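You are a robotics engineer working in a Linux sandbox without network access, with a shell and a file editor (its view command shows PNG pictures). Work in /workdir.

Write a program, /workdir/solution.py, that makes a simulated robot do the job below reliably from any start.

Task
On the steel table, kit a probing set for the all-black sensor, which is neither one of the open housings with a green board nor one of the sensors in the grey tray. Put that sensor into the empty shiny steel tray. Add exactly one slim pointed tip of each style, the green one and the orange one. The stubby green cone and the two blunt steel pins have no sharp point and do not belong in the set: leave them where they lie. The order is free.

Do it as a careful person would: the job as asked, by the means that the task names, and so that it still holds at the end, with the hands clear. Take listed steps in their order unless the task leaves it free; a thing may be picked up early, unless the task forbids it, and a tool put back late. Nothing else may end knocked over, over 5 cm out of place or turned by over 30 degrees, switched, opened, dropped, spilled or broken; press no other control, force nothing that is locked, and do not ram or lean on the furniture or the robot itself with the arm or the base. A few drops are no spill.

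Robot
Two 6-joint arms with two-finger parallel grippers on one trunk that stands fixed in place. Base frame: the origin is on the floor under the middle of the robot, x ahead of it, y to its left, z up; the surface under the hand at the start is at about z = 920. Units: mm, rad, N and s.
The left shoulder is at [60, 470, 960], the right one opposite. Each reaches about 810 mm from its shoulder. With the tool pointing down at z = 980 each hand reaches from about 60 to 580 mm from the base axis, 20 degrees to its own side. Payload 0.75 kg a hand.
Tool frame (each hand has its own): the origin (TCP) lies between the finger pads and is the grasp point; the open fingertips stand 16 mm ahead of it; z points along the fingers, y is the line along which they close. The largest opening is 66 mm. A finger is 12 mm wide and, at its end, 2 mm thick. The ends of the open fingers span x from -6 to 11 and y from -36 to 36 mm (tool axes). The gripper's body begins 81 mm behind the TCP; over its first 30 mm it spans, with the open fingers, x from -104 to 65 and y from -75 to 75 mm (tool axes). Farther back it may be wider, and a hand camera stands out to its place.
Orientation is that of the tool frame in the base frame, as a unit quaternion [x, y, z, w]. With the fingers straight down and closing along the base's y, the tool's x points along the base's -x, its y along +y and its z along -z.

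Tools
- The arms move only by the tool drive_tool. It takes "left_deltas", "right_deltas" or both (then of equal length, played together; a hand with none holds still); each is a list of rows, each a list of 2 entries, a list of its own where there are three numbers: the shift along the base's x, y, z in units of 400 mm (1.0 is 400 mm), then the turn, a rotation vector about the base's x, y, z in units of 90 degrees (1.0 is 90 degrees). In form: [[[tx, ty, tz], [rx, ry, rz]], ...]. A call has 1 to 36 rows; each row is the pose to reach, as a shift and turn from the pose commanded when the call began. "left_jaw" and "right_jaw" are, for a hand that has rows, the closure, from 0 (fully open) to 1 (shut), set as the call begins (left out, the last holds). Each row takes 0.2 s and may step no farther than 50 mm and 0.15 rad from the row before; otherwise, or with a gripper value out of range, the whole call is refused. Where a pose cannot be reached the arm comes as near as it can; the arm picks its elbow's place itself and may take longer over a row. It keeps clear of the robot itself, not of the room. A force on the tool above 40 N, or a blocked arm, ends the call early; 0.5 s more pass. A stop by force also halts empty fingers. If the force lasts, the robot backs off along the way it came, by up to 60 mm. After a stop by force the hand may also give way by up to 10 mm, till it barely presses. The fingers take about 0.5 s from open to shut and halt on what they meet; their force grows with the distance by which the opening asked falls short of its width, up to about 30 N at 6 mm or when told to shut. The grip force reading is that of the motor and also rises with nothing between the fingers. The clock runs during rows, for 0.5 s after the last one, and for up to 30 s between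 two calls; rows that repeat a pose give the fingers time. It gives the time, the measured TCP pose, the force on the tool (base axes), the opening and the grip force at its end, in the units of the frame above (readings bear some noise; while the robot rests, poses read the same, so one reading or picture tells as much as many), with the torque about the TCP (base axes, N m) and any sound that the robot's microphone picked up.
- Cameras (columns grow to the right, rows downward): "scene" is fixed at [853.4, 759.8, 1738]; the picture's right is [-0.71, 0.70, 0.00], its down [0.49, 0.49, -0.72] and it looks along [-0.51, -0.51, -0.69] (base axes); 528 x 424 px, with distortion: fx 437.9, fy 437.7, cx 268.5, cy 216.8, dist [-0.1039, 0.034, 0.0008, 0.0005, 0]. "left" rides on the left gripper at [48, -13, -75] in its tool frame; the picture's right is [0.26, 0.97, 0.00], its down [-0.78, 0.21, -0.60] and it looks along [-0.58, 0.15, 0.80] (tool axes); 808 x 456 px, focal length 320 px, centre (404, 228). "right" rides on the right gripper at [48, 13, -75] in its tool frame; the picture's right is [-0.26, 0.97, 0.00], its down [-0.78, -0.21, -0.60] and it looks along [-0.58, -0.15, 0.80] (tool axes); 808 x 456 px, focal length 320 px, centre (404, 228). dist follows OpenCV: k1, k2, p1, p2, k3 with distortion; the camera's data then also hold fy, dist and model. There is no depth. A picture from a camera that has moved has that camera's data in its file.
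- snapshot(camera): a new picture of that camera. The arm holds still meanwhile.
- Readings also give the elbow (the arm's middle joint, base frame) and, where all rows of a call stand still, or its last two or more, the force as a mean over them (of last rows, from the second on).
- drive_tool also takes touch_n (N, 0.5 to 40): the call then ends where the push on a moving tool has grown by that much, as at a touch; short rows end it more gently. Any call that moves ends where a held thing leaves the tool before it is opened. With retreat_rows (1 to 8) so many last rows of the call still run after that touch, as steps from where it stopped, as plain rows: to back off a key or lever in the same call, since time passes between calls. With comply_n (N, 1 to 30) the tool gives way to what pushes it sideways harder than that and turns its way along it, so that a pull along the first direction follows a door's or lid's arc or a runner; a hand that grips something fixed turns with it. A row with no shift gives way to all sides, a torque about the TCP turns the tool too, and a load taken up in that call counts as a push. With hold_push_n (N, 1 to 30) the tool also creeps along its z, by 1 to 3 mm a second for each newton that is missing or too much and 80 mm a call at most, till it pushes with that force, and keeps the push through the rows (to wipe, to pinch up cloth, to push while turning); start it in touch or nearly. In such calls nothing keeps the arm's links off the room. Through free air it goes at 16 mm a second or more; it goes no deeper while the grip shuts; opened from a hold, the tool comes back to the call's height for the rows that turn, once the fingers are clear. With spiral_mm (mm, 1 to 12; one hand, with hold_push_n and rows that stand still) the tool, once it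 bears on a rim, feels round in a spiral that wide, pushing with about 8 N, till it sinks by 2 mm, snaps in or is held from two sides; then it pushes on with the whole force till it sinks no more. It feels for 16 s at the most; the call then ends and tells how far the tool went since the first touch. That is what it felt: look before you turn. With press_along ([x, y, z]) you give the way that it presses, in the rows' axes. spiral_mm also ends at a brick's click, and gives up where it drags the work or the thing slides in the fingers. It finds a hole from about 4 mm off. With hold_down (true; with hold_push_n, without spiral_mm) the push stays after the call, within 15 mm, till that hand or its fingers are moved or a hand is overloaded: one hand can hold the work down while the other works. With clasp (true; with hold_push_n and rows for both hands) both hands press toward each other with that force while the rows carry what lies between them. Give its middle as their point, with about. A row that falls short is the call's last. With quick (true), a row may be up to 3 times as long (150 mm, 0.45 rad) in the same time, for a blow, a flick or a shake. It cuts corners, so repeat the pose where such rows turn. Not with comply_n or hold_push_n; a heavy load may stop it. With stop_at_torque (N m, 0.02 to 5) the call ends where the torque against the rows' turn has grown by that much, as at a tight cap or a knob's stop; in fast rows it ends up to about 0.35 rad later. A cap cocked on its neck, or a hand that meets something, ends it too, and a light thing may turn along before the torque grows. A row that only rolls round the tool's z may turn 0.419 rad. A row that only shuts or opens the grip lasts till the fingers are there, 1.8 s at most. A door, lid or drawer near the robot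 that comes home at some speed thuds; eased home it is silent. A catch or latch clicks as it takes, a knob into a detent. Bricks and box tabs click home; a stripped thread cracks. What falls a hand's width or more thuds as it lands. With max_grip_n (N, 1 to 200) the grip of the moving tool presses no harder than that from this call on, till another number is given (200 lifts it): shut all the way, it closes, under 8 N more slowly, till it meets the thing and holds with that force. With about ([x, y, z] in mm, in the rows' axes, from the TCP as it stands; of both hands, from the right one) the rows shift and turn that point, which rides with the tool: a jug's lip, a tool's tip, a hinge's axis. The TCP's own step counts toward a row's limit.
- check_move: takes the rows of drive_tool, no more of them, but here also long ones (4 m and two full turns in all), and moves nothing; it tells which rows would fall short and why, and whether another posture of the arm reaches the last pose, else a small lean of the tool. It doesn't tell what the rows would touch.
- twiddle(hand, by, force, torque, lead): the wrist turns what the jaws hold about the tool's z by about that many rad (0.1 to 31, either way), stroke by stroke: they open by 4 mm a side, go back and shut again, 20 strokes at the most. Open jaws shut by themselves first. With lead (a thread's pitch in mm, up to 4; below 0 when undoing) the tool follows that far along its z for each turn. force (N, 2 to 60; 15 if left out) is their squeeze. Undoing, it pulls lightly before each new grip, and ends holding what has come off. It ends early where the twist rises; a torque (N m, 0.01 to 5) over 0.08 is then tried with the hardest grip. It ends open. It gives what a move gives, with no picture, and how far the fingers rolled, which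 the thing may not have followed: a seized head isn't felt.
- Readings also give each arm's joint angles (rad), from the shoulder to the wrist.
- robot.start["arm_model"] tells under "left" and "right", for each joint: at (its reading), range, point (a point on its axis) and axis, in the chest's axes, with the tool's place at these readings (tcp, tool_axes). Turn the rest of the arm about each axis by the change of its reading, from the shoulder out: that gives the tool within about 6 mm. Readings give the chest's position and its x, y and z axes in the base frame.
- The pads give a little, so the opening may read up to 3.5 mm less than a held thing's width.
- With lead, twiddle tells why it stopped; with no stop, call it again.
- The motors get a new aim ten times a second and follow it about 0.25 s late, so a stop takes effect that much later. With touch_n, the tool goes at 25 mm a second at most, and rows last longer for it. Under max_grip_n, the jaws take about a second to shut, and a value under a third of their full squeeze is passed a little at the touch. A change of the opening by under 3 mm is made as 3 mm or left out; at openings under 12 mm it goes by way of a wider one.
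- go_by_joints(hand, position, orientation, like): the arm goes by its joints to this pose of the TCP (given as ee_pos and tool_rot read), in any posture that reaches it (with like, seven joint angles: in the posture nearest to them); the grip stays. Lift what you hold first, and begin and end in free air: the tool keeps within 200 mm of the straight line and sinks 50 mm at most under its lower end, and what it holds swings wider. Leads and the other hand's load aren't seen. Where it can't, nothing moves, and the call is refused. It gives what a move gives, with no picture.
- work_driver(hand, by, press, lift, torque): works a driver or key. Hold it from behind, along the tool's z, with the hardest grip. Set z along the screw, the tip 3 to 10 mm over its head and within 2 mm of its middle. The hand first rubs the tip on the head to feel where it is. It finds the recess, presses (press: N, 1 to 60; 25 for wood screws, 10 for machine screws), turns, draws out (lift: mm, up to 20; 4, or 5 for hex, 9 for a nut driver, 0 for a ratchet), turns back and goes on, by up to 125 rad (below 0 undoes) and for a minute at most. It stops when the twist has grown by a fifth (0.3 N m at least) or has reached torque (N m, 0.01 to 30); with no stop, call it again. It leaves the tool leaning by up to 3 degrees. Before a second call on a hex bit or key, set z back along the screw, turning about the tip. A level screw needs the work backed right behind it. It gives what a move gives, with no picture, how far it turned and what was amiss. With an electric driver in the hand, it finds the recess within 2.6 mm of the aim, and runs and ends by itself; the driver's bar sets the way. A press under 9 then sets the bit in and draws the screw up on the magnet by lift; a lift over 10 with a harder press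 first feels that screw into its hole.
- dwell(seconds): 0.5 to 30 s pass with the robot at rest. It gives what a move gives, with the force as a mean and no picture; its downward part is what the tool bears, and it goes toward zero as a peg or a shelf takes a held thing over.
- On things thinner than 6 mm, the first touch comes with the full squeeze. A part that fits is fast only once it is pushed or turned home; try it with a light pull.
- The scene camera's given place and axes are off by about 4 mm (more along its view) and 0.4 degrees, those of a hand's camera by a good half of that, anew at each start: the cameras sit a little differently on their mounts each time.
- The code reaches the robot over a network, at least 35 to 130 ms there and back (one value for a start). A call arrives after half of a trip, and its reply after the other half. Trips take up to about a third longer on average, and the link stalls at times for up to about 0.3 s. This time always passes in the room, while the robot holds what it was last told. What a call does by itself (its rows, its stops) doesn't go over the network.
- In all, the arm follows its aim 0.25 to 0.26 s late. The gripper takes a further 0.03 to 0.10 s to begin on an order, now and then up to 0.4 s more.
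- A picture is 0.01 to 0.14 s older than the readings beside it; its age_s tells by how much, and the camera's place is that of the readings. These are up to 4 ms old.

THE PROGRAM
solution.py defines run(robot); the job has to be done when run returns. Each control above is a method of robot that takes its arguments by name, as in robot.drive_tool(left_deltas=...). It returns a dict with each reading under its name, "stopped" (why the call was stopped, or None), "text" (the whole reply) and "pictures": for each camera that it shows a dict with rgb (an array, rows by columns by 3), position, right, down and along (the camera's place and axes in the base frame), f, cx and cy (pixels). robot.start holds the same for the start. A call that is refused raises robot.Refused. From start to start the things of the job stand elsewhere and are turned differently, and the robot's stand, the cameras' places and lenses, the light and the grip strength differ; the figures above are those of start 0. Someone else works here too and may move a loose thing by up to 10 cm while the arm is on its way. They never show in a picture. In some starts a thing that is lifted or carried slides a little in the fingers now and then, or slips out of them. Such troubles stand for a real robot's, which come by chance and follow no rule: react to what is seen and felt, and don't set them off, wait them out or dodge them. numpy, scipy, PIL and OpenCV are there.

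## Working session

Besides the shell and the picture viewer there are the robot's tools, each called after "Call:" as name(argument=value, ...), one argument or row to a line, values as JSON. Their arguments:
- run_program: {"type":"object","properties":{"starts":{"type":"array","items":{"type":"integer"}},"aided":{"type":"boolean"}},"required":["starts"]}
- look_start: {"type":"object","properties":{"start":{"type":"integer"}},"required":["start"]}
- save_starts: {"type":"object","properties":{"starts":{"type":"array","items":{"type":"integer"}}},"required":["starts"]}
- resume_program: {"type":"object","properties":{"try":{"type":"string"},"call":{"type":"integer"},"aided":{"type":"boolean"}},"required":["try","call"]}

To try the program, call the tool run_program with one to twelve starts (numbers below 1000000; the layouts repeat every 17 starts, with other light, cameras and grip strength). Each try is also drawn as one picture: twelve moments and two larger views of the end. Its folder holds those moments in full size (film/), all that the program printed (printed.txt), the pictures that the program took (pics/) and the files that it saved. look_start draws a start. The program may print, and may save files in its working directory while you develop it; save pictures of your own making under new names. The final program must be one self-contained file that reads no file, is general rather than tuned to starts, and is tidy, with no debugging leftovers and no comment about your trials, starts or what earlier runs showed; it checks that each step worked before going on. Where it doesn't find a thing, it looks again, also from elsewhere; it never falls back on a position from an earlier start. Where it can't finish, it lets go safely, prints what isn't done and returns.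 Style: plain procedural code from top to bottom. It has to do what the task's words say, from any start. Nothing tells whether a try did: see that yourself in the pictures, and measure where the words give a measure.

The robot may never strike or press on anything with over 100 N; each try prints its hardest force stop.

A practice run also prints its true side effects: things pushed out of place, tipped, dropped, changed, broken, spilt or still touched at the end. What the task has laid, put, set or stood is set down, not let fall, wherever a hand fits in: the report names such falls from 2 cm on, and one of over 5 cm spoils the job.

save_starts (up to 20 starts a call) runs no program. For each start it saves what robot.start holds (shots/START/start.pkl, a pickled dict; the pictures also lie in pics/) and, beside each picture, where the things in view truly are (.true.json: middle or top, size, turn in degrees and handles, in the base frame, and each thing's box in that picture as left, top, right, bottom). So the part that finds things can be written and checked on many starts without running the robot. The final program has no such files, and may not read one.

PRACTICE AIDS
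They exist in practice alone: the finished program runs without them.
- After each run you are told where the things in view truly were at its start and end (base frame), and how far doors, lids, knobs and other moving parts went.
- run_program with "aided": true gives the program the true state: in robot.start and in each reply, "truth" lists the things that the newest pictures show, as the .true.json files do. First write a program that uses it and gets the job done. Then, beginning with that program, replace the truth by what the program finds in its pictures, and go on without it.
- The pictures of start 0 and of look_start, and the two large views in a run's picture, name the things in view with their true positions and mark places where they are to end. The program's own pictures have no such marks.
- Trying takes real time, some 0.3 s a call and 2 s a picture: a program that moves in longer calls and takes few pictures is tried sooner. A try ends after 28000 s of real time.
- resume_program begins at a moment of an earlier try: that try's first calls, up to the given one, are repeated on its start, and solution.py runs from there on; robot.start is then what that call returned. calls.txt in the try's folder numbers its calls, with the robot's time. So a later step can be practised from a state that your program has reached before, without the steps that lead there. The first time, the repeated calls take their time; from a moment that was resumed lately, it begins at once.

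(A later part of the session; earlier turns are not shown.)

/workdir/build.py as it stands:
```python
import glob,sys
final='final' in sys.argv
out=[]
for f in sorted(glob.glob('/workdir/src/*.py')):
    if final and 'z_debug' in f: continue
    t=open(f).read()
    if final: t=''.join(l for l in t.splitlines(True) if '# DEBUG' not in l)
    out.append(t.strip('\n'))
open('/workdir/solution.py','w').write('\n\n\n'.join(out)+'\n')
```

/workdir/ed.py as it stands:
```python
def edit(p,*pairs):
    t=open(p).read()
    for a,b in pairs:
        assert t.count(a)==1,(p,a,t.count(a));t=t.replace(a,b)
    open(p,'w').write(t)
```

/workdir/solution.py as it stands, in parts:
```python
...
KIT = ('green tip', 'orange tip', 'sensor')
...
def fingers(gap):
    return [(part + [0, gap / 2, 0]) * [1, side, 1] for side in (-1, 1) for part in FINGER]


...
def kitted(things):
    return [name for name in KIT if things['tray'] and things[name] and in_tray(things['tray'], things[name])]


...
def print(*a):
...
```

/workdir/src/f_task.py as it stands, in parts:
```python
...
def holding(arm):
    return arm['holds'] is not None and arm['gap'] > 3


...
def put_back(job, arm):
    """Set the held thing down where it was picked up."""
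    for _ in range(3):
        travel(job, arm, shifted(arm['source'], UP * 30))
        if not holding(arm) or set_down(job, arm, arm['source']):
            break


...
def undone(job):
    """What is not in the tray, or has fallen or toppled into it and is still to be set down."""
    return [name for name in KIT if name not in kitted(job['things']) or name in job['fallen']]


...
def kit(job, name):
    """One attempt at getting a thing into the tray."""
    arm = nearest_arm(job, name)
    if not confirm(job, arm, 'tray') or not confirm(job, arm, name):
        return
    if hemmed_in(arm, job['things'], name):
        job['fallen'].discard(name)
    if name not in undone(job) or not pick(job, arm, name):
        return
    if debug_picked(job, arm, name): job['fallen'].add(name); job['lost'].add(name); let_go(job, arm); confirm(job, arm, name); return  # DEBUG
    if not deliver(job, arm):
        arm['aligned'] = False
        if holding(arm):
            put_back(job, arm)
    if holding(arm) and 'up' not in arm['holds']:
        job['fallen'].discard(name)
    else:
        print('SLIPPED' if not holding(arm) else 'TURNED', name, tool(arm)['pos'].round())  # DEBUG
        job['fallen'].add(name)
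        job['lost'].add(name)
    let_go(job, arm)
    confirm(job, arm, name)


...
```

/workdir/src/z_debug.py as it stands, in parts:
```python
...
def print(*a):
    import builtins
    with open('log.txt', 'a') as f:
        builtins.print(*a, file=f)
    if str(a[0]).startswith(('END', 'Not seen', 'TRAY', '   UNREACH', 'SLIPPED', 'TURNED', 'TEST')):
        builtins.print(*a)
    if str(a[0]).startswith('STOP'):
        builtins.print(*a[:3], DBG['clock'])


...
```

```bash
cd /workdir && grep -v "twist\|^   move" runs/030_start4002/log.txt | cut -c1-170 | head -50; echo; sed -n '/=== kit sensor 1/,$p' runs/030_start4004/log.txt | grep -v twist | cut -c1-190 | head -90
```

```text
=== kit green tip 1
  look 1 t=8 wide tray: [396.1 -88.9 919.8] yaw 0 tilt 0.0 score 0.60 share 1.00
  look 2 t=8 wide green tip: [ 404.6 -232.7  928. ] yaw 90 tilt 0.0 score 0.63 share 1.00
  look 3 t=8 wide orange tip: [ 503.9 -233.   928. ] yaw 93 tilt 0.0 score 0.76 share 1.00
  look 4 t=8 wide sensor: [466.6 132.8 920. ] yaw -89 tilt 0.0 score 0.75 share 1.00
  look 5 t=16 right tray: [ 396.2 -103.   904.7] yaw -4 tilt 3.2 score 0.56 share 0.71 moved [  0.1 -14.  -15.3]
  look 6 t=18 right green tip: [ 415.8 -236.1  933. ] yaw 91 tilt 0.5 score 1.00 share 1.00 moved [11.2 -3.4  5. ]
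  grasp [ 415. -233.  936.] lean 1.0 cost 0.3 [0. 0. 0.] 0
  look 7 t=26 right green tip: NONE 
  look 8 t=32 right green tip: NONE 
  look 9 t=36 right green tip: NONE 
  look 10 t=40 right green tip: NONE 
=== kit green tip 2
  look 11 t=44 wide green tip: [704.3  -0.1 928. ] yaw -147 tilt 0.0 score 0.37 share 1.00
  look 12 t=48 right tray: [394.9 -91.8 915.7] yaw -1 tilt 0.9 score 0.56 share 0.67 moved [-1.2 -2.9 -4.3]
     force [-18.5, -16.1, -5.6] at [ 562.  -82. 1032.] gap 65.9
  look 13 t=51 right green tip: NONE 0.53/1.00/0.00 0.53/1.00/0.00 0.53/1.00/0.00
  look 14 t=56 right green tip: NONE 0.52/1.00/0.00 0.51/1.00/0.00 0.51/1.00/0.00
     force [-4.4, -29.5, -8.3] at [ 309.   30. 1066.] gap 65.9
  look 15 t=64 right green tip: NONE 
=== kit green tip 3
  look 16 t=69 wide green tip: [703.    0.4 928. ] yaw 152 tilt 0.0 score 0.37 share 1.00
  look 17 t=72 wide ?: NONE 
  look 18 t=75 wide ?: NONE 
  look 19 t=77 wide ?: NONE 
  look 20 t=83 wide ?: NONE 
  look 21 t=85 wide green tip: [ 321.8 -251.   933.1] yaw 147 tilt 0.4 score 0.95 share 1.00
  look 22 t=92 right tray: [395.9 -89.9 920.6] yaw 0 tilt 0.3 score 0.56 share 0.66 moved [-0.2 -0.9  0.6]
  look 23 t=94 right green tip: [ 326.4 -251.7  933.6] yaw 146 tilt 0.4 score 1.00 share 1.00 moved [ 4.6 -0.7  5.6]
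  grasp [ 328. -254.  936.] lean 1.0 cost 0.5 [0. 0. 0.] 0
  look 24 t=102 right green tip: [ 328.7 -255.5  930.3] yaw 148 tilt 0.1 score 1.01 share 1.00 moved [ 3.1 -3.4  2.3]
  look 25 t=104 right green tip: [ 331.6 -256.3  927.6] yaw 148 tilt 0.0 score 0.99 share 1.00 moved [ 2.9 -1.  -0.4]
  off at grasp [-2.2 -0.8  1.5] True
  gripped green tip 13.7 [ 3.8  3.1 11.4]
  look 26 t=114 right tray: [394.7 -89.6 914. ] yaw 1 tilt 2.6 score 0.57 share 0.50 moved [-1.4 -0.6 -6. ]
  place [-54.  54.  23.] lean 1.0 tilt 0.0 cost 0.1
     force [-17.2, -25.8, -12.5] at [ 337.  -36. 1024.] gap 13.7
  look 27 t=122 right tray: [410.4 -91.7 918.9] yaw 1 tilt 0.7 score 0.81 share 0.28 moved [14.3 -2.7 -1.1]
     force [-17.4, -25.9, -12.4] at [ 351.  -39. 1010.] gap 13.7
     force [9.7, 15.7, 21.5] at [353. -39. 940.] gap 13.7
  set down at [ 1.9 -0.1  6.1] 3 13.7
  let go 13.7 [344. -35. 949.]
     force [15.4, 22.6, 8.7] at [ 336.  -60. 1032.] gap 65.5
  look 28 t=134 right green tip: [342.2 -37.8 935. ] yaw -93 tilt 0.3 score 1.02 share 1.00 moved [-1.6  1.3  3. ]
=== kit orange tip 1
  look 29 t=137 right tray: [392.2 -82.4 914.4] yaw 1 tilt 2.1 score 0.68 share 0.67 moved [-3.9  6.5 -5.6]
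     force [-23.6, -11.4, -11.3] at [ 494. -240. 1032.] gap 65.5
  look 30 t=140 right orange tip: [ 501.7 -232.3  934.7] yaw 90 tilt 0.6 score 0.98 share 1.00 moved [-2.1  0.8  6.7]
  grasp [ 501. -230.  936.] lean 1.0 cost 0.3 [0. 0. 0.] 0
     force [23.9, 14.4, 6.0] at [ 511. -231.  978.] gap 65.5

=== kit sensor 1
     force [-21.1, -16.1, -13.6] at [ 449. -144. 1070.] gap 65.6
   move r 4 [ 444. -157. 1070.] miss [ 1.4  0.6 -1.3] [-0.3  0.2 -0.2] stretch 581.0 gap 65.6
   move r 14 [ 330. -470. 1110.] miss [ 2.4 -1.1  0.7] [-0.1 -0.5  0.3] stretch 453.0 gap 65.6
     force [-13.7, 18.5, -10.4] at [ 392.   26. 1079.] gap 65.9
   move l 18 [ 394.   25. 1080.] miss [-1.4  0.4 -0.9] [ 0.3  0.5 -0.2] stretch 563.0 gap 65.9
  look 19 t=112 left tray: [486.8 -63.3 924.7] yaw 85 tilt 2.5 score 0.66 share 0.71 moved [-8.1  7.6  4.7]
   move l 11 [ 524.  237. 1090.] miss [-0.   0.5 -1.6] [-0.2  0.6 -0.2] stretch 572.0 gap 65.9
  look 20 t=115 left sensor: [612.5 198.4 915. ] yaw -145 tilt 0.9 score 0.75 share 1.00 moved [ 14.4 -13.5  -5. ]
  grasp [609. 201. 987.] lean 33.0 cost 0.0 [ 0  0 59] 2
   move l 10 [ 552.  235. 1035.] miss [-0.6  1.8  2. ] [ 0.1 -0.2  0.1] stretch 496.0 gap 65.9
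  look 21 t=121 left sensor: [656.3 285.  922.2] yaw -141 tilt 1.1 score 0.79 share 0.77 moved [45.4 84.4  2.2]
  grasp [653. 287. 987.] lean 33.0 cost 0.0 [ 0  0 59] 2
   move l 5 [ 590.  309. 1035.] miss [-0.8  0.9 -1.8] [0.4 0.2 0. ] stretch 503.0 gap 42.9
  look 22 t=124 left sensor: [655.4 285.1 921.8] yaw -142 tilt 0.9 score 0.77 share 0.91 moved [ 1.1 -0.9  1.8]
     force [-22.9, 6.4, -5.0] at [652. 297. 989.] gap 42.9
   move l 8 [652. 286. 987.] miss [ 1.6 -0.7 -0.2] [0.2 0.  0.3] stretch 539.0 gap 42.9
  look 23 t=127 left sensor: [652.5 285.5 920.5] yaw -142 tilt 0.5 score 0.75 share 0.49 moved [-1.2 -0.1  0.5]
  off at grasp [ 2.5 -0.8 -2.4] True
  gripped sensor 16.5 [ 5.9 -0.1  5.6]
     force [-27.2, 8.3, -11.9] at [ 653.  297. 1069.] gap 16.5
   move l 7 [ 654.  285. 1069.] miss [ 0.8  1.  -3. ] [ 0.5  0.6 -0. ] stretch 576.0 gap 16.5
STOP left stopped in row 7 (left hand): the held thing left the tool; the commanded pose is now the measured one | sensor [535.6, 184.9, 1071.5] [0.1, 0.4, 0.1]
SLIPPED sensor [ 537.  173. 1069.]
  let go 0.0 [ 537.  173. 1069.]
   move l 5 [ 537.  173. 1114.] miss [ 0.7  0.2 -3.9] [-0.1  0.1  0.2] stretch 536.0 gap 30.0
   move l 9 [ 486.  195. 1090.] miss [ 1.3 -0.4 -1.9] [ 0.  -0.  -0.4] stretch 570.0 gap 65.9
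  look 24 t=143 left sensor: [584.1 248.9 912. ] yaw -151 tilt 1.4 score 0.75 share 0.82 moved [45.8 75.4 -8. ]
=== kit sensor 2
     force [-13.7, 17.7, -9.2] at [ 399.   31. 1077.] gap 65.9
   move l 9 [ 402.   17. 1080.] miss [-1.2  1.9  0.7] [0.2 0.7 0.2] stretch 564.0 gap 65.9
  look 25 t=147 left tray: [492.4 -68.4 924.6] yaw 86 tilt 1.5 score 0.64 share 0.68 moved [-2.5  2.5  4.6]
     force [-20.9, 8.1, -10.8] at [ 520.  279. 1096.] gap 65.9
   move l 12 [ 520.  267. 1090.] miss [ 0.1 -0.8  1. ] [-0.   0.1 -0.5] stretch 565.0 gap 65.9
  look 26 t=150 left sensor: [593.6 244.9 914.3] yaw -151 tilt 0.7 score 0.76 share 1.00 moved [ 5.4 -3.8 -5.7]
  grasp [590. 247. 987.] lean 33.0 cost 0.0 [ 0  0 59] 2
   move l 11 [ 528.  270. 1035.] miss [ 1.3 -0.7  2.4] [-0.1  0.1  0. ] stretch 464.0 gap 65.9
  look 27 t=156 left sensor: [590.6 251.5 924.7] yaw -150 tilt 1.3 score 0.77 share 0.96 moved [-1.5  5.   4.7]
   move l 8 [586. 252. 987.] miss [-0.3 -0.3  0.1] [0.2 0.3 0. ] stretch 493.0 gap 42.9
  look 28 t=159 left sensor: [587.2 251.9 920.4] yaw -151 tilt 0.5 score 0.76 share 0.52 moved [-0.8  0.1  0.4]
  off at grasp [ 0.8  0.1 -0.9] True
  gripped sensor 17.3 [ 4.1 -0.4  7.1]
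STOP left stopped in row 8 (left hand): the held thing left the tool; the commanded pose is now the measured one | sensor [586.0, 266.3, 1072.2] [7.6, -3.0, 5.2]
SLIPPED sensor [ 586.  253. 1070.]
  let go 0.0 [ 586.  253. 1070.]
     force [-20.8, 8.8, -11.2] at [ 586.  267. 1112.] gap 30.0
   move l 5 [ 586.  254. 1115.] miss [ 0.   0.1 -5.3] [ 0.4  0.7 -0.1] stretch 557.0 gap 30.0
     force [-20.0, 7.3, -12.5] at [ 527.  281. 1092.] gap 65.9
   move l 7 [ 525.  269. 1090.] miss [ 2.2 -0.6 -0.2] [-0.2 -0.3 -0.3] stretch 566.0 gap 65.9
  look 29 t=173 left sensor: [577.4 276.6 912.7] yaw -179 tilt 1.1 score 0.76 share 1.00 moved [-8.6 23.2 -7.3]
=== kit sensor 3
     force [-14.0, 18.3, -10.6] at [ 402.   31. 1076.] gap 65.9
   move l 12 [ 402.   17. 1080.] miss [0.8 1.1 0.6] [-0.3 -0.5  0.2] stretch 564.0 gap 65.9
  look 30 t=177 left tray: [493.3 -70.1 924.8] yaw 86 tilt 1.0 score 0.64 share 0.70 moved [-1.5  0.8  4.8]
     force [-21.1, 6.0, -13.0] at [ 520.  304. 1089.] gap 65.9
   move l 12 [ 519.  289. 1090.] miss [ 0.   1.2 -2.6] [ 0.3 -0.1 -0. ] stretch 562.0 gap 65.9
  look 31 t=181 left sensor: [582.7 274.8 915.4] yaw -179 tilt 0.1 score 0.76 share 1.00 moved [ 1.9 -1.1 -4.6]
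  grasp [581. 275. 987.] lean 33.0 cost 0.0 [ 0  0 59] 2
   move l 11 [ 519.  298. 1035.] miss [-0.2 -0.1  1.5] [-0.1 -0.1  0.2] stretch 449.0 gap 65.9
  look 32 t=186 left sensor: [581.7 279.5 926.1] yaw -178 tilt 1.5 score 0.72 share 0.87 moved [-0.9  5.1  6.1]
   move l 8 [577. 280. 987.] miss [-2.6  2.3 -2.9] [0.1 0.4 0.6] stretch 478.0 gap 42.9
  look 33 t=190 left sensor: [577.4 279.2 920. ] yaw -178 tilt 0.2 score 0.77 share 0.54 moved [-1.3  0.2  0. ]
  off at grasp [-3.  -1.4 -1.5] True
   move l 3 [576. 280. 987.] miss [ 1.  -0.1  0.3] [ 0.1 -0.1  0.5] stretch 476.0 gap 42.9
  look 34 t=191 left sensor: [577.4 279.5 920.1] yaw -178 tilt 0.1 score 0.77 share 0.50 moved [0.  0.1 0.1]
  off at grasp [ 1.  -0.2 -0.5] True
  gripped sensor 16.7 [ 4.9 -0.6  7.9]
STOP left stopped in row 7 (left hand): the held thing left the tool; the commanded pose is now the measured one | sensor [574.7, 296.0, 1063.5] [1.2, 0.7, 1.3]
SLIPPED sensor [ 574.  283. 1062.]
  let go 0.0 [ 574.  283. 1062.]
   move l 5 [ 574.  282. 1107.] miss [ 0.5  0.2 -6.9] [ 0.5  0.9 -0.1] stretch 535.0 gap 30.0
     force [-22.0, 7.7, -13.2] at [ 522.  307. 1088.] gap 65.9
   move l 8 [ 518.  294. 1090.] miss [ 2.4  0.  -3.9] [-0.1  0.2 -0.1] stretch 563.0 gap 65.9
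  look 35 t=205 left sensor: [580.9 286.7 911.8] yaw 171 tilt 0.6 score 0.77 share 1.00 moved [ 7.4  3.9 -8.2]
=== kit sensor 4
     force [-13.5, 18.2, -10.0] at [ 402.   29. 1074.] gap 65.9
   move l 13 [ 402.   17. 1080.] miss [ 0.1 -1.6 -0.3] [-0.5 -0.3 -0.1] stretch 563.0 gap 65.9
  look 36 t=209 left tray: [491.6 -70.9 925.9] yaw 86 tilt 1.1 score 0.65 share 0.70 moved [-3.3 -0.   5.9]
   move l 13 [ 520.  299. 1090.] miss [ 0.6 -1.1 -0.5] [-0.  -0.1 -0.4] stretch 561.0 gap 65.9
  look 37 t=213 left sensor: [586.2 287.2 913.9] yaw 171 tilt 0.4 score 0.77 share 1.00 moved [ 3.6 -0.1 -6.1]
  grasp [583. 287. 987.] lean 33.0 cost 0.0 [ 0  0 59] 2
   move l 12 [ 521.  310. 1035.] miss [-0.1 -0.1  3.6] [-0.4 -0.2  0.2] stretch 446.0 gap 65.9
  look 38 t=219 left sensor: [585.3 291.4 926.9] yaw 173 tilt 1.5 score 0.75 share 0.85 moved [0.1 4.8 6.9]
   move l 8 [581. 292. 987.] miss [-2.7  0.1 -2.7] [0.2 0.3 0.4] stretch 476.0 gap 42.9
  look 39 t=222 left sensor: [580.1 292.  920.6] yaw 173 tilt 0.4 score 0.78 share 0.58 moved [-2.2  0.4  0.6]
  off at grasp [-1.9  0.8 -2.7] True
  gripped sensor 17.0 [2.3 0.8 5.1]
   move l 7 [ 579.  292. 1067.] miss [-0.6  1.5 -4.1] [-0.1  0.4  0.4] stretch 513.0 gap 17.0
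   move l 13 [ 399.   36. 1068.] miss [-0.3  1.1  0.4] [-0.   0.1  0.2] stretch 481.0 gap 17.0
  look 40 t=230 left tray: [495.  -67.4 919.8] yaw 87 tilt 1.2 score 0.63 share 0.17 moved [ 0.1  3.5 -0.2]
```

View /workdir/runs/030_start4004/film.png

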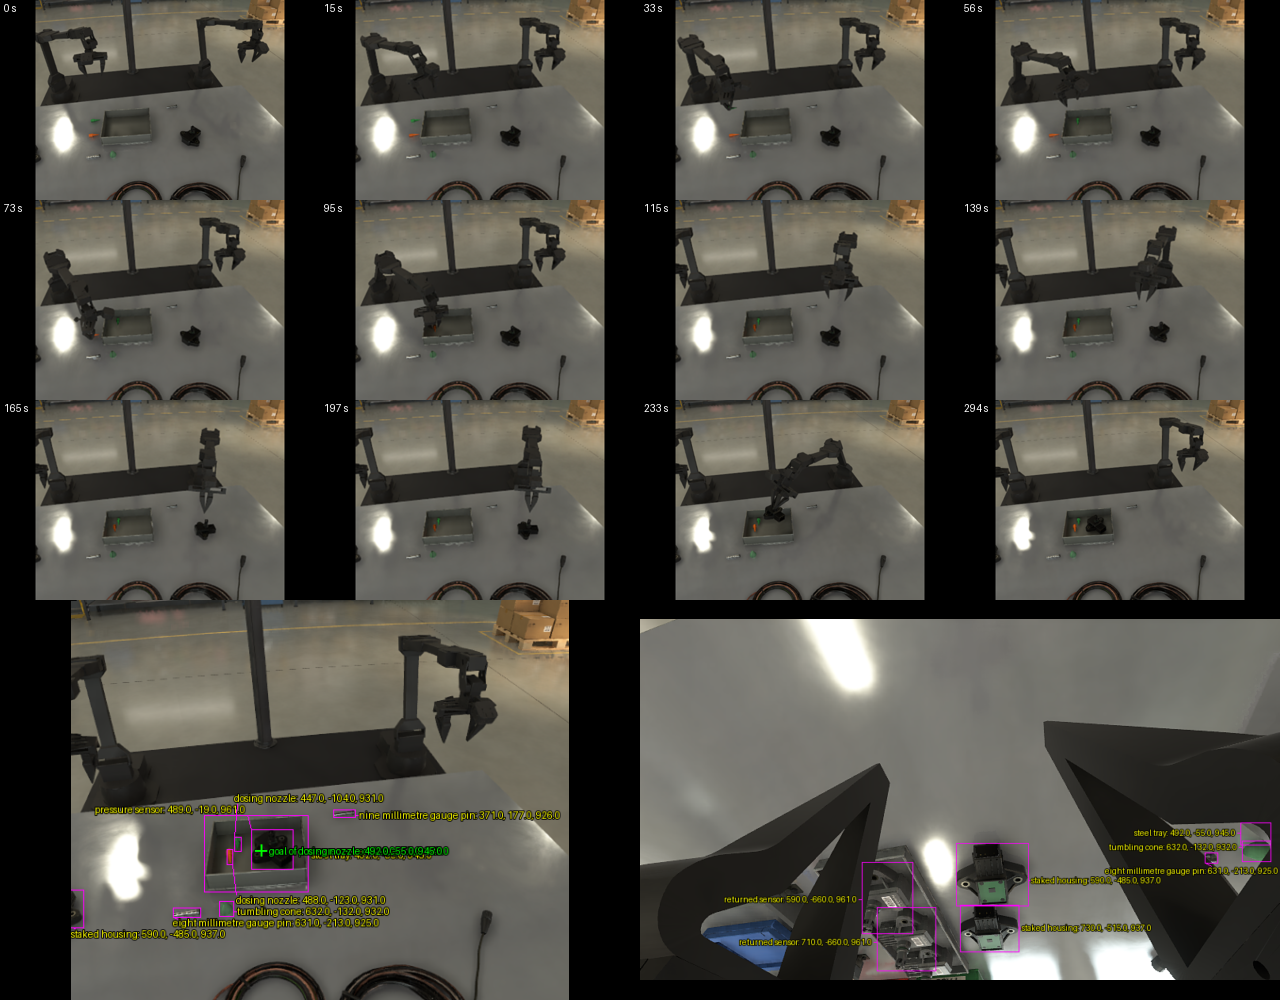

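```bash
cd /workdir && cat m.py && python m.py runs/030_start4002 7 8 9 10 11 17 18 19 21
```

```text
import sys,cv2,numpy as np,glob
run=sys.argv[1];ns=[int(a) for a in sys.argv[2:]]
ims=[]
for n in ns:
    im=cv2.imread(f'runs/{run}/look{n:02d}.jpg');o=np.zeros((456,808,3),np.uint8);o[:im.shape[0],:im.shape[1]]=im
    ims.append(o)
c=2 if len(ims)<=4 else 3
while len(ims)%c: ims.append(ims[0]*0)
g=np.vstack([np.hstack(ims[i:i+c]) for i in range(0,len(ims),c)])
if c==3: g=cv2.resize(g,None,fx=.8,fy=.8,interpolation=cv2.INTER_AREA)
cv2.imwrite('z.png',g)[ WARN:0@0.021] global loadsave.cpp:275 findDecoder imread_('runs/runs/030_start4002/look07.jpg'): can't open/read file: check file path/integrity
Traceback (most recent call last):
  File "/workdir/m.py", line 5, in <module>
    im=cv2.imread(f'runs/{run}/look{n:02d}.jpg');o=np.zeros((456,808,3),np.uint8);o[:im.shape[0],:im.shape[1]]=im
                                                                                     ^^^^^^^^
AttributeError: 'NoneType' object has no attribute 'shape'
```

View /workdir/z.png

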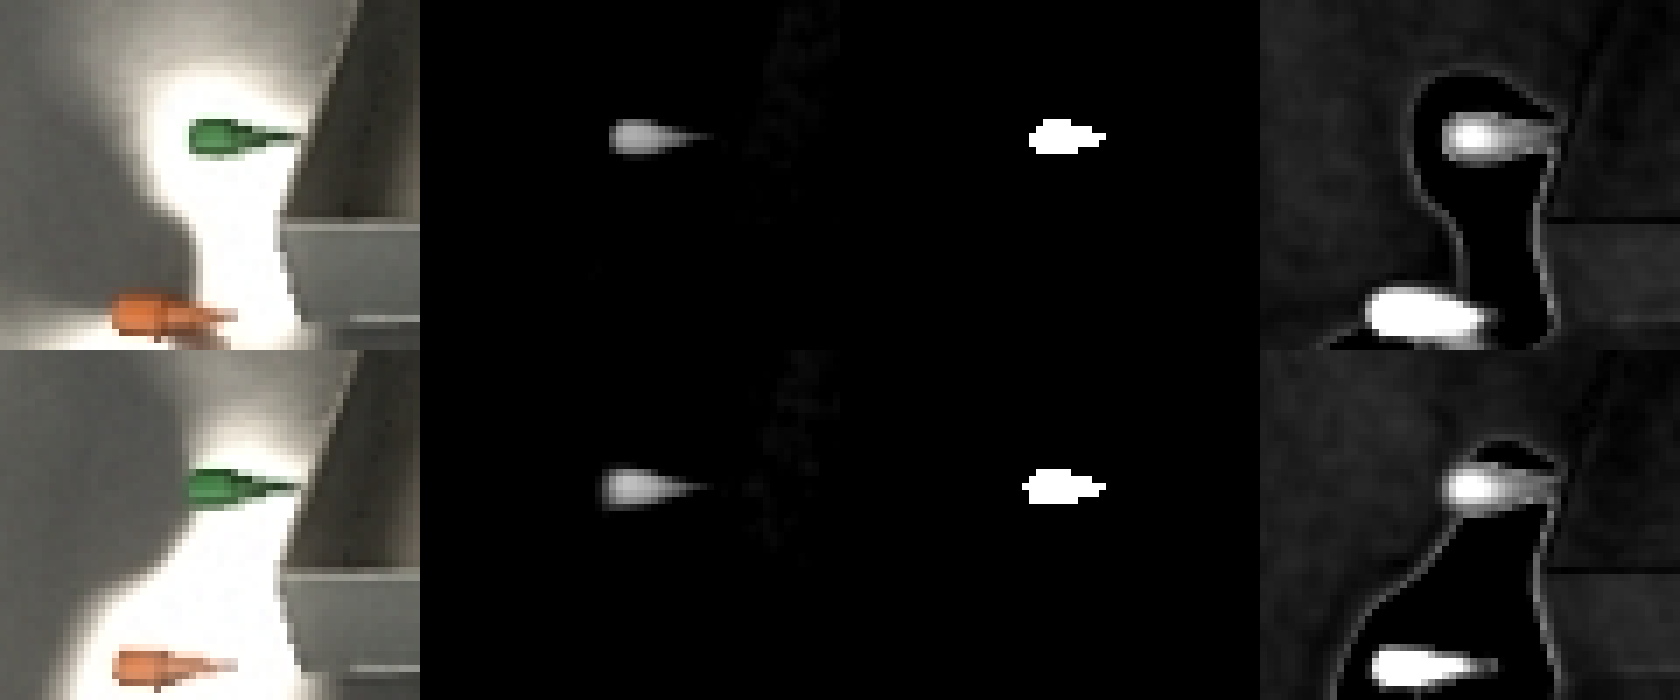

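```bash
cd /workdir && python m.py 030_start4002 7 8 9 10 11 17 18 19 21
```

```text
(no output)
```

View /workdir/z.png

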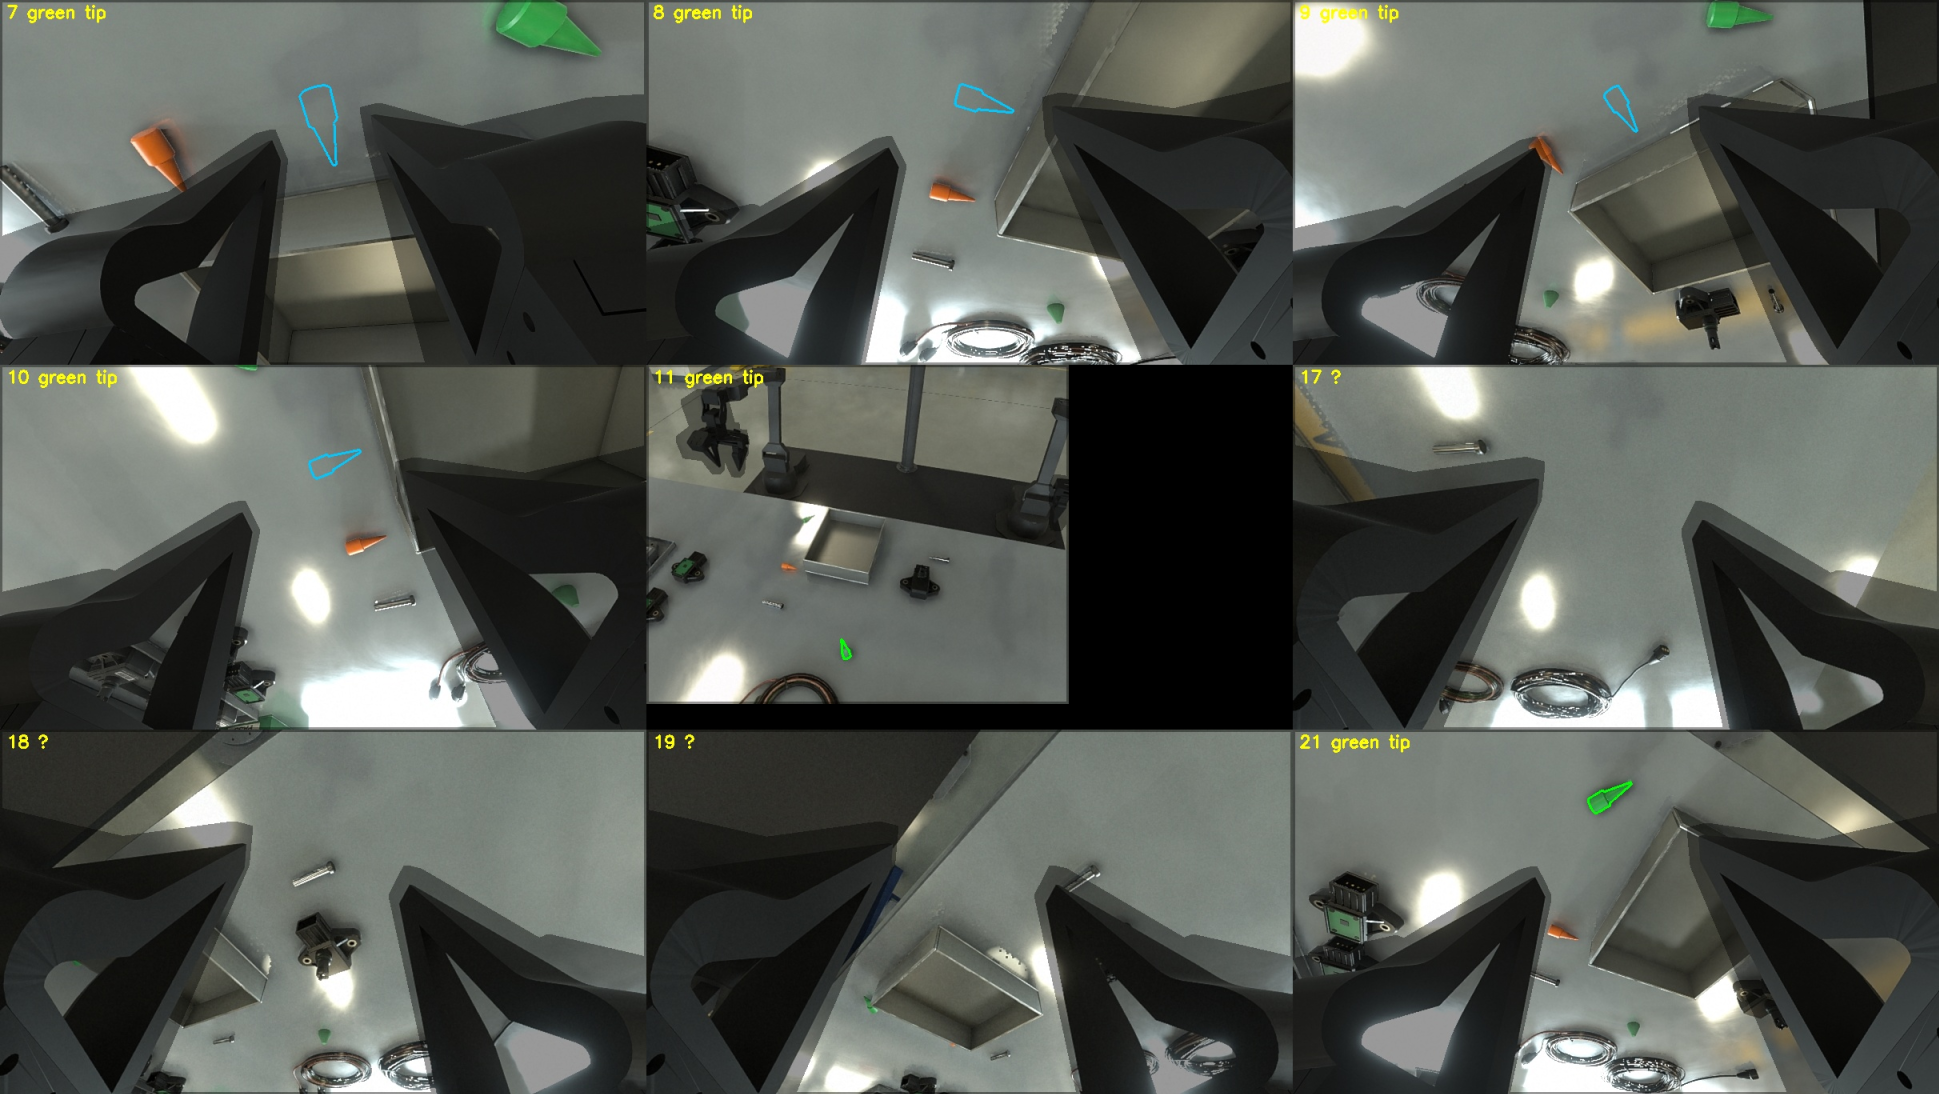

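```bash
cd /workdir && cat t29.py | head -40; timeout 550 python t29.py 2>&1 | tail -15
```

```text
import sys,glob,pickle,json,re,numpy as np
import solution as S
from t27 import load
rows=[];true=[]
for run in sorted(glob.glob('runs/013_*')+glob.glob('runs/015_*')):
    s=int(run.split('start')[1])%17
    T=json.load(open(f'shots/{s}/pics/000_scene.true.json'))['things']
    cone=[x for x in T if x['name']=='tumbling cone']
    if not cone: continue
    c=np.array(cone[0]['centre'],float)
    for f in sorted(glob.glob(run+'/look*.pkl')):
        d=pickle.load(open(f,'rb'))
        if d['found'] and d['found']['name']=='green tip': true.append((d['found']['score'],d['tool'] is not None))
        v,d=load(f)
        ms=[m for m in S.find_tips(v,'green tip',c,45,928.) if m['share']>=.5]
        if ms:
            m=max(ms,key=lambda m:m['score']);rows.append((round(m['score'],2),round(m['share'],2),round(np.linalg.norm(v['pos']-c)),f[5:]))
rows.sort(reverse=True)
print(len(rows));[print(r) for r in rows[:8]]
print('near',[r for r in rows if r[2]<280][:6])
t=np.array(true);print('true hand',np.sort(t[t[:,1]>0,0])[:8].round(2),'true scene',np.sort(t[t[:,1]==0,0])[:8].round(2))
260
(np.float64(0.72), np.float64(0.6), 442, '013_start35/look28.pkl')
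(np.float64(0.7), np.float64(1.0), 309, '015_start1014/look13.pkl')
(np.float64(0.69), np.float64(0.56), 413, '013_start41/look15.pkl')
(np.float64(0.68), np.float64(1.0), 483, '015_start1010/look06.pkl')
(np.float64(0.68), np.float64(1.0), 477, '015_start1010/look17.pkl')
(np.float64(0.67), np.float64(1.0), 435, '013_start40/look06.pkl')
(np.float64(0.67), np.float64(1.0), 346, '015_start1010/look22.pkl')
(np.float64(0.67), np.float64(1.0), 293, '015_start1014/look14.pkl')
near [(np.float64(0.64), np.float64(1.0), 235, '013_start40/look24.pkl'), (np.float64(0.64), np.float64(0.79), 244, '013_start39/look21.pkl'), (np.float64(0.63), np.float64(1.0), 278, '013_start31/look15.pkl'), (np.float64(0.63), np.float64(1.0), 236, '013_start40/look23.pkl'), (np.float64(0.62), np.float64(1.0), 253, '013_start31/look16.pkl'), (np.float64(0.6), np.float64(0.84), 204, '013_start32/look22.pkl')]
true hand [0.84 0.87 0.87 0.92 0.92 0.94 0.95 0.96] true scene [0.7  0.74 0.76 0.76 0.78 0.78 0.79 0.8 ]
```

```bash
cd /workdir && grep "look.*tip\|===\|place\|let go\|set down" runs/030_start4007/log.txt | cut -c1-160
```

```text
=== kit green tip 1
  look 2 t=7 wide green tip: [ 457.7 -183.5  928. ] yaw 90 tilt 0.0 score 0.89 share 1.00
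  look 3 t=7 wide orange tip: [ 558.1 -183.8  928. ] yaw 90 tilt 0.0 score 0.88 share 1.00
  look 6 t=19 right green tip: [ 452.3 -186.3  930.7] yaw 90 tilt 0.3 score 1.01 share 1.00 moved [-5.4 -2.7  2.7]
  look 7 t=26 right green tip: [ 452.2 -185.7  929.2] yaw 91 tilt 0.1 score 1.01 share 1.00 moved [0.3 0.9 1.2]
  look 8 t=29 right green tip: [ 452.6 -184.7  927.2] yaw 91 tilt 0.1 score 0.99 share 1.00 moved [ 0.4  1.1 -0.8]
  place [63. 54. 27.] lean 15.0 tilt 16.0 cost 5.8
  set down at [0.8 0.  1.6] 3 13.8
  let go 13.8 [366.   7. 949.]
  look 11 t=53 right green tip: [376.3  29.  921.8] yaw 60 tilt 1.7 score 0.80 share 1.00 moved [ 10.2  22.  -10.2]
=== kit orange tip 1
  look 13 t=58 right orange tip: [ 554.  -188.5  928.5] yaw 91 tilt 0.1 score 1.02 share 1.00 moved [-4.1 -4.7  0.5]
  look 14 t=66 right orange tip: [ 552.2 -187.1  924.8] yaw 91 tilt 0.4 score 1.02 share 1.00 moved [-1.7  1.5 -3.2]
  look 15 t=69 right orange tip: [ 554.3 -184.8  927.2] yaw 92 tilt 0.0 score 0.95 share 1.00 moved [ 2.   1.9 -0.8]
  look 16 t=70 right orange tip: [ 554.4 -184.9  927.9] yaw 92 tilt 0.0 score 0.96 share 1.00 moved [ 0.1 -0.1 -0.1]
  place [36. 54. 25.] lean 12.0 tilt 5.0 cost 7.6
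  set down at [1.3 3.4 3.3] 3 14.1
  let go 14.1 [390.  -2. 949.]
  look 19 t=97 right orange tip: [386.7  -4.9 936.6] yaw 60 tilt 0.7 score 1.02 share 0.80 moved [-0.8  4.1  4.6]
=== kit sensor 1
  place [-27.   0.  73.] lean 33.0 tilt 0.0 cost 0.1
  set down at [ 3.6 -0.2  1.9] 3 17.4
  let go 17.4 [473.  12. 995.]
=== check
  look 31 t=159 right orange tip: [386.1  -6.  932.6] yaw 61 tilt 0.1 score 1.01 share 0.75 moved [ 0.3 -0.   0.6]
  look 32 t=169 left green tip: [366.2  11.4 930.8] yaw 59 tilt 0.1 score 0.99 share 1.00 moved [-12.2 -20.4  -1.2]
```

```bash
cd /workdir && python build.py final && cp solution.py old/final_v19.py && wc -l solution.py && awk 'length>120{print FILENAME": "FNR": "length}' solution.py; grep -n -i "debug\|DBG\|open(\|truth\|trial\|pickle\|imwrite\|TEST" solution.py; python -m pyflakes solution.py 2>&1 | head; python - <<'E'
import ast,re
src=open('solution.py').read();t=ast.parse(src)
names=[]
for n in t.body:
    if isinstance(n,ast.FunctionDef): names.append(n.name)
    elif isinstance(n,ast.Assign):
        for x in ast.walk(n.targets[0]):
            if isinstance(x,ast.Name): names.append(x.id)
loads={x.id for x in ast.walk(t) if isinstance(x,ast.Name) and isinstance(x.ctx,ast.Load)}
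print('unused',[n for n in names if n not in loads])
import builtins
stores={x.id for x in ast.walk(t) if isinstance(x,ast.Name) and isinstance(x.ctx,ast.Store)}|{a.arg for x in ast.walk(t) if isinstance(x,ast.arguments) for a in x.args+([x.kwarg] if x.kwarg else [])}|{x.name for x in ast.walk(t) if isinstance(x,ast.FunctionDef)}
print('undefined',[n for n in loads if n not in stores and not hasattr(builtins,n) and n not in('cv2','np','ConvexHull','Rotation')])
for f in [n for n in t.body if isinstance(n,ast.FunctionDef)]:
    l={x.id for x in ast.walk(f) if isinstance(x,ast.Name) and isinstance(x.ctx,ast.Load)}
    s={x.id for x in ast.walk(f) if isinstance(x,ast.Name) and isinstance(x.ctx,ast.Store)}|{a.arg for a in f.args.args}
    u=[x for x in s-l if x!='_']
    if u: print(f.name,u)
E
grep -n "print(" solution.py; tail -22 solution.py
```

```text
1381 solution.py
python3.13: No module named pyflakes
unused []
undefined ['refusal']
1381:    print('Not seen in the tray: ' + ', '.join(missing) if missing else 'The sensor and both tips lie in the tray.')
    while any(tries[name] < TRIES for name in undone(job)):
        name = min(undone(job), key=lambda name: (tries[name] >= TRIES, tries[name] >= 3))
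        tries[name] += 1
        if things['tray'] is None or things[name] is None:
            search(job)
        if things['tray'] is not None and things[name] is not None:
            kit(job, name)


def run(robot):
    things = dict.fromkeys(('tray',) + KIT)
    arms = {hand: make_arm(robot.start, hand) for hand in ('left', 'right')}
    job = dict(robot=robot, arms=arms, things=things, misled={name: [] for name in things},
               tries=dict.fromkeys(KIT, 0), fallen=set(), lost=set())
    kit_all(job)
    for name in kitted(things)[::-1]:
        confirm(job, nearest_arm(job, name), name)
    kit_all(job)
    for arm in arms.values():
        park(robot, arm)
    missing = [name for name in KIT if name not in kitted(things)]
    print('Not seen in the tray: ' + ', '.join(missing) if missing else 'The sensor and both tips lie in the tray.')
```

```bash
cd /workdir && python - <<'E'
from ed import edit
edit('src/f_task.py',
("""        if holding(arm):
            put_back(job, arm)
    if holding(arm) and""","""        if holding(arm):
            put_back(job, arm)
    if not holding(arm):
        print(f'The {name} has slipped from the fingers.')
    if holding(arm) and"""),
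("""    missing = [name for name in KIT if name not in kitted(things)]
""","""    missing = ', '.join(undone(job))
"""),
("""    print('Not seen in the tray: ' + ', '.join(missing) if missing else 'The sensor and both tips lie in the tray.')""",
"""    print(f'Not set down in the tray: {missing}.' if missing else 'The sensor and both tips lie in the tray.')"""))
edit('src/z_debug.py',("'Not seen'","'Not set'"))
E
python build.py final && awk 'length>120' solution.py; sed -n '/^def kit(/,$p' solution.py
```

```text
def kit(job, name):
    """One attempt at getting a thing into the tray."""
    arm = nearest_arm(job, name)
    if not confirm(job, arm, 'tray') or not confirm(job, arm, name):
        return
    if hemmed_in(arm, job['things'], name):
        job['fallen'].discard(name)
    if name not in undone(job) or not pick(job, arm, name):
        return
    if not deliver(job, arm):
        arm['aligned'] = False
        if holding(arm):
            put_back(job, arm)
    if not holding(arm):
        print(f'The {name} has slipped from the fingers.')
    if holding(arm) and 'up' not in arm['holds']:
        job['fallen'].discard(name)
    else:
        job['fallen'].add(name)
        job['lost'].add(name)
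    let_go(job, arm)
    confirm(job, arm, name)


def kit_all(job):
    """Kit the things in turn; one that gives trouble waits for the others before its last tries."""
    things, tries = job['things'], job['tries']
    while any(tries[name] < TRIES for name in undone(job)):
        name = min(undone(job), key=lambda name: (tries[name] >= TRIES, tries[name] >= 3))
        tries[name] += 1
        if things['tray'] is None or things[name] is None:
            search(job)
        if things['tray'] is not None and things[name] is not None:
            kit(job, name)


def run(robot):
    things = dict.fromkeys(('tray',) + KIT)
    arms = {hand: make_arm(robot.start, hand) for hand in ('left', 'right')}
    job = dict(robot=robot, arms=arms, things=things, misled={name: [] for name in things},
               tries=dict.fromkeys(KIT, 0), fallen=set(), lost=set())
    kit_all(job)
    for name in kitted(things)[::-1]:
        confirm(job, nearest_arm(job, name), name)
    kit_all(job)
    for arm in arms.values():
        park(robot, arm)
    missing = ', '.join(undone(job))
    print(f'Not set down in the tray: {missing}.' if missing else 'The sensor and both tips lie in the tray.')
```

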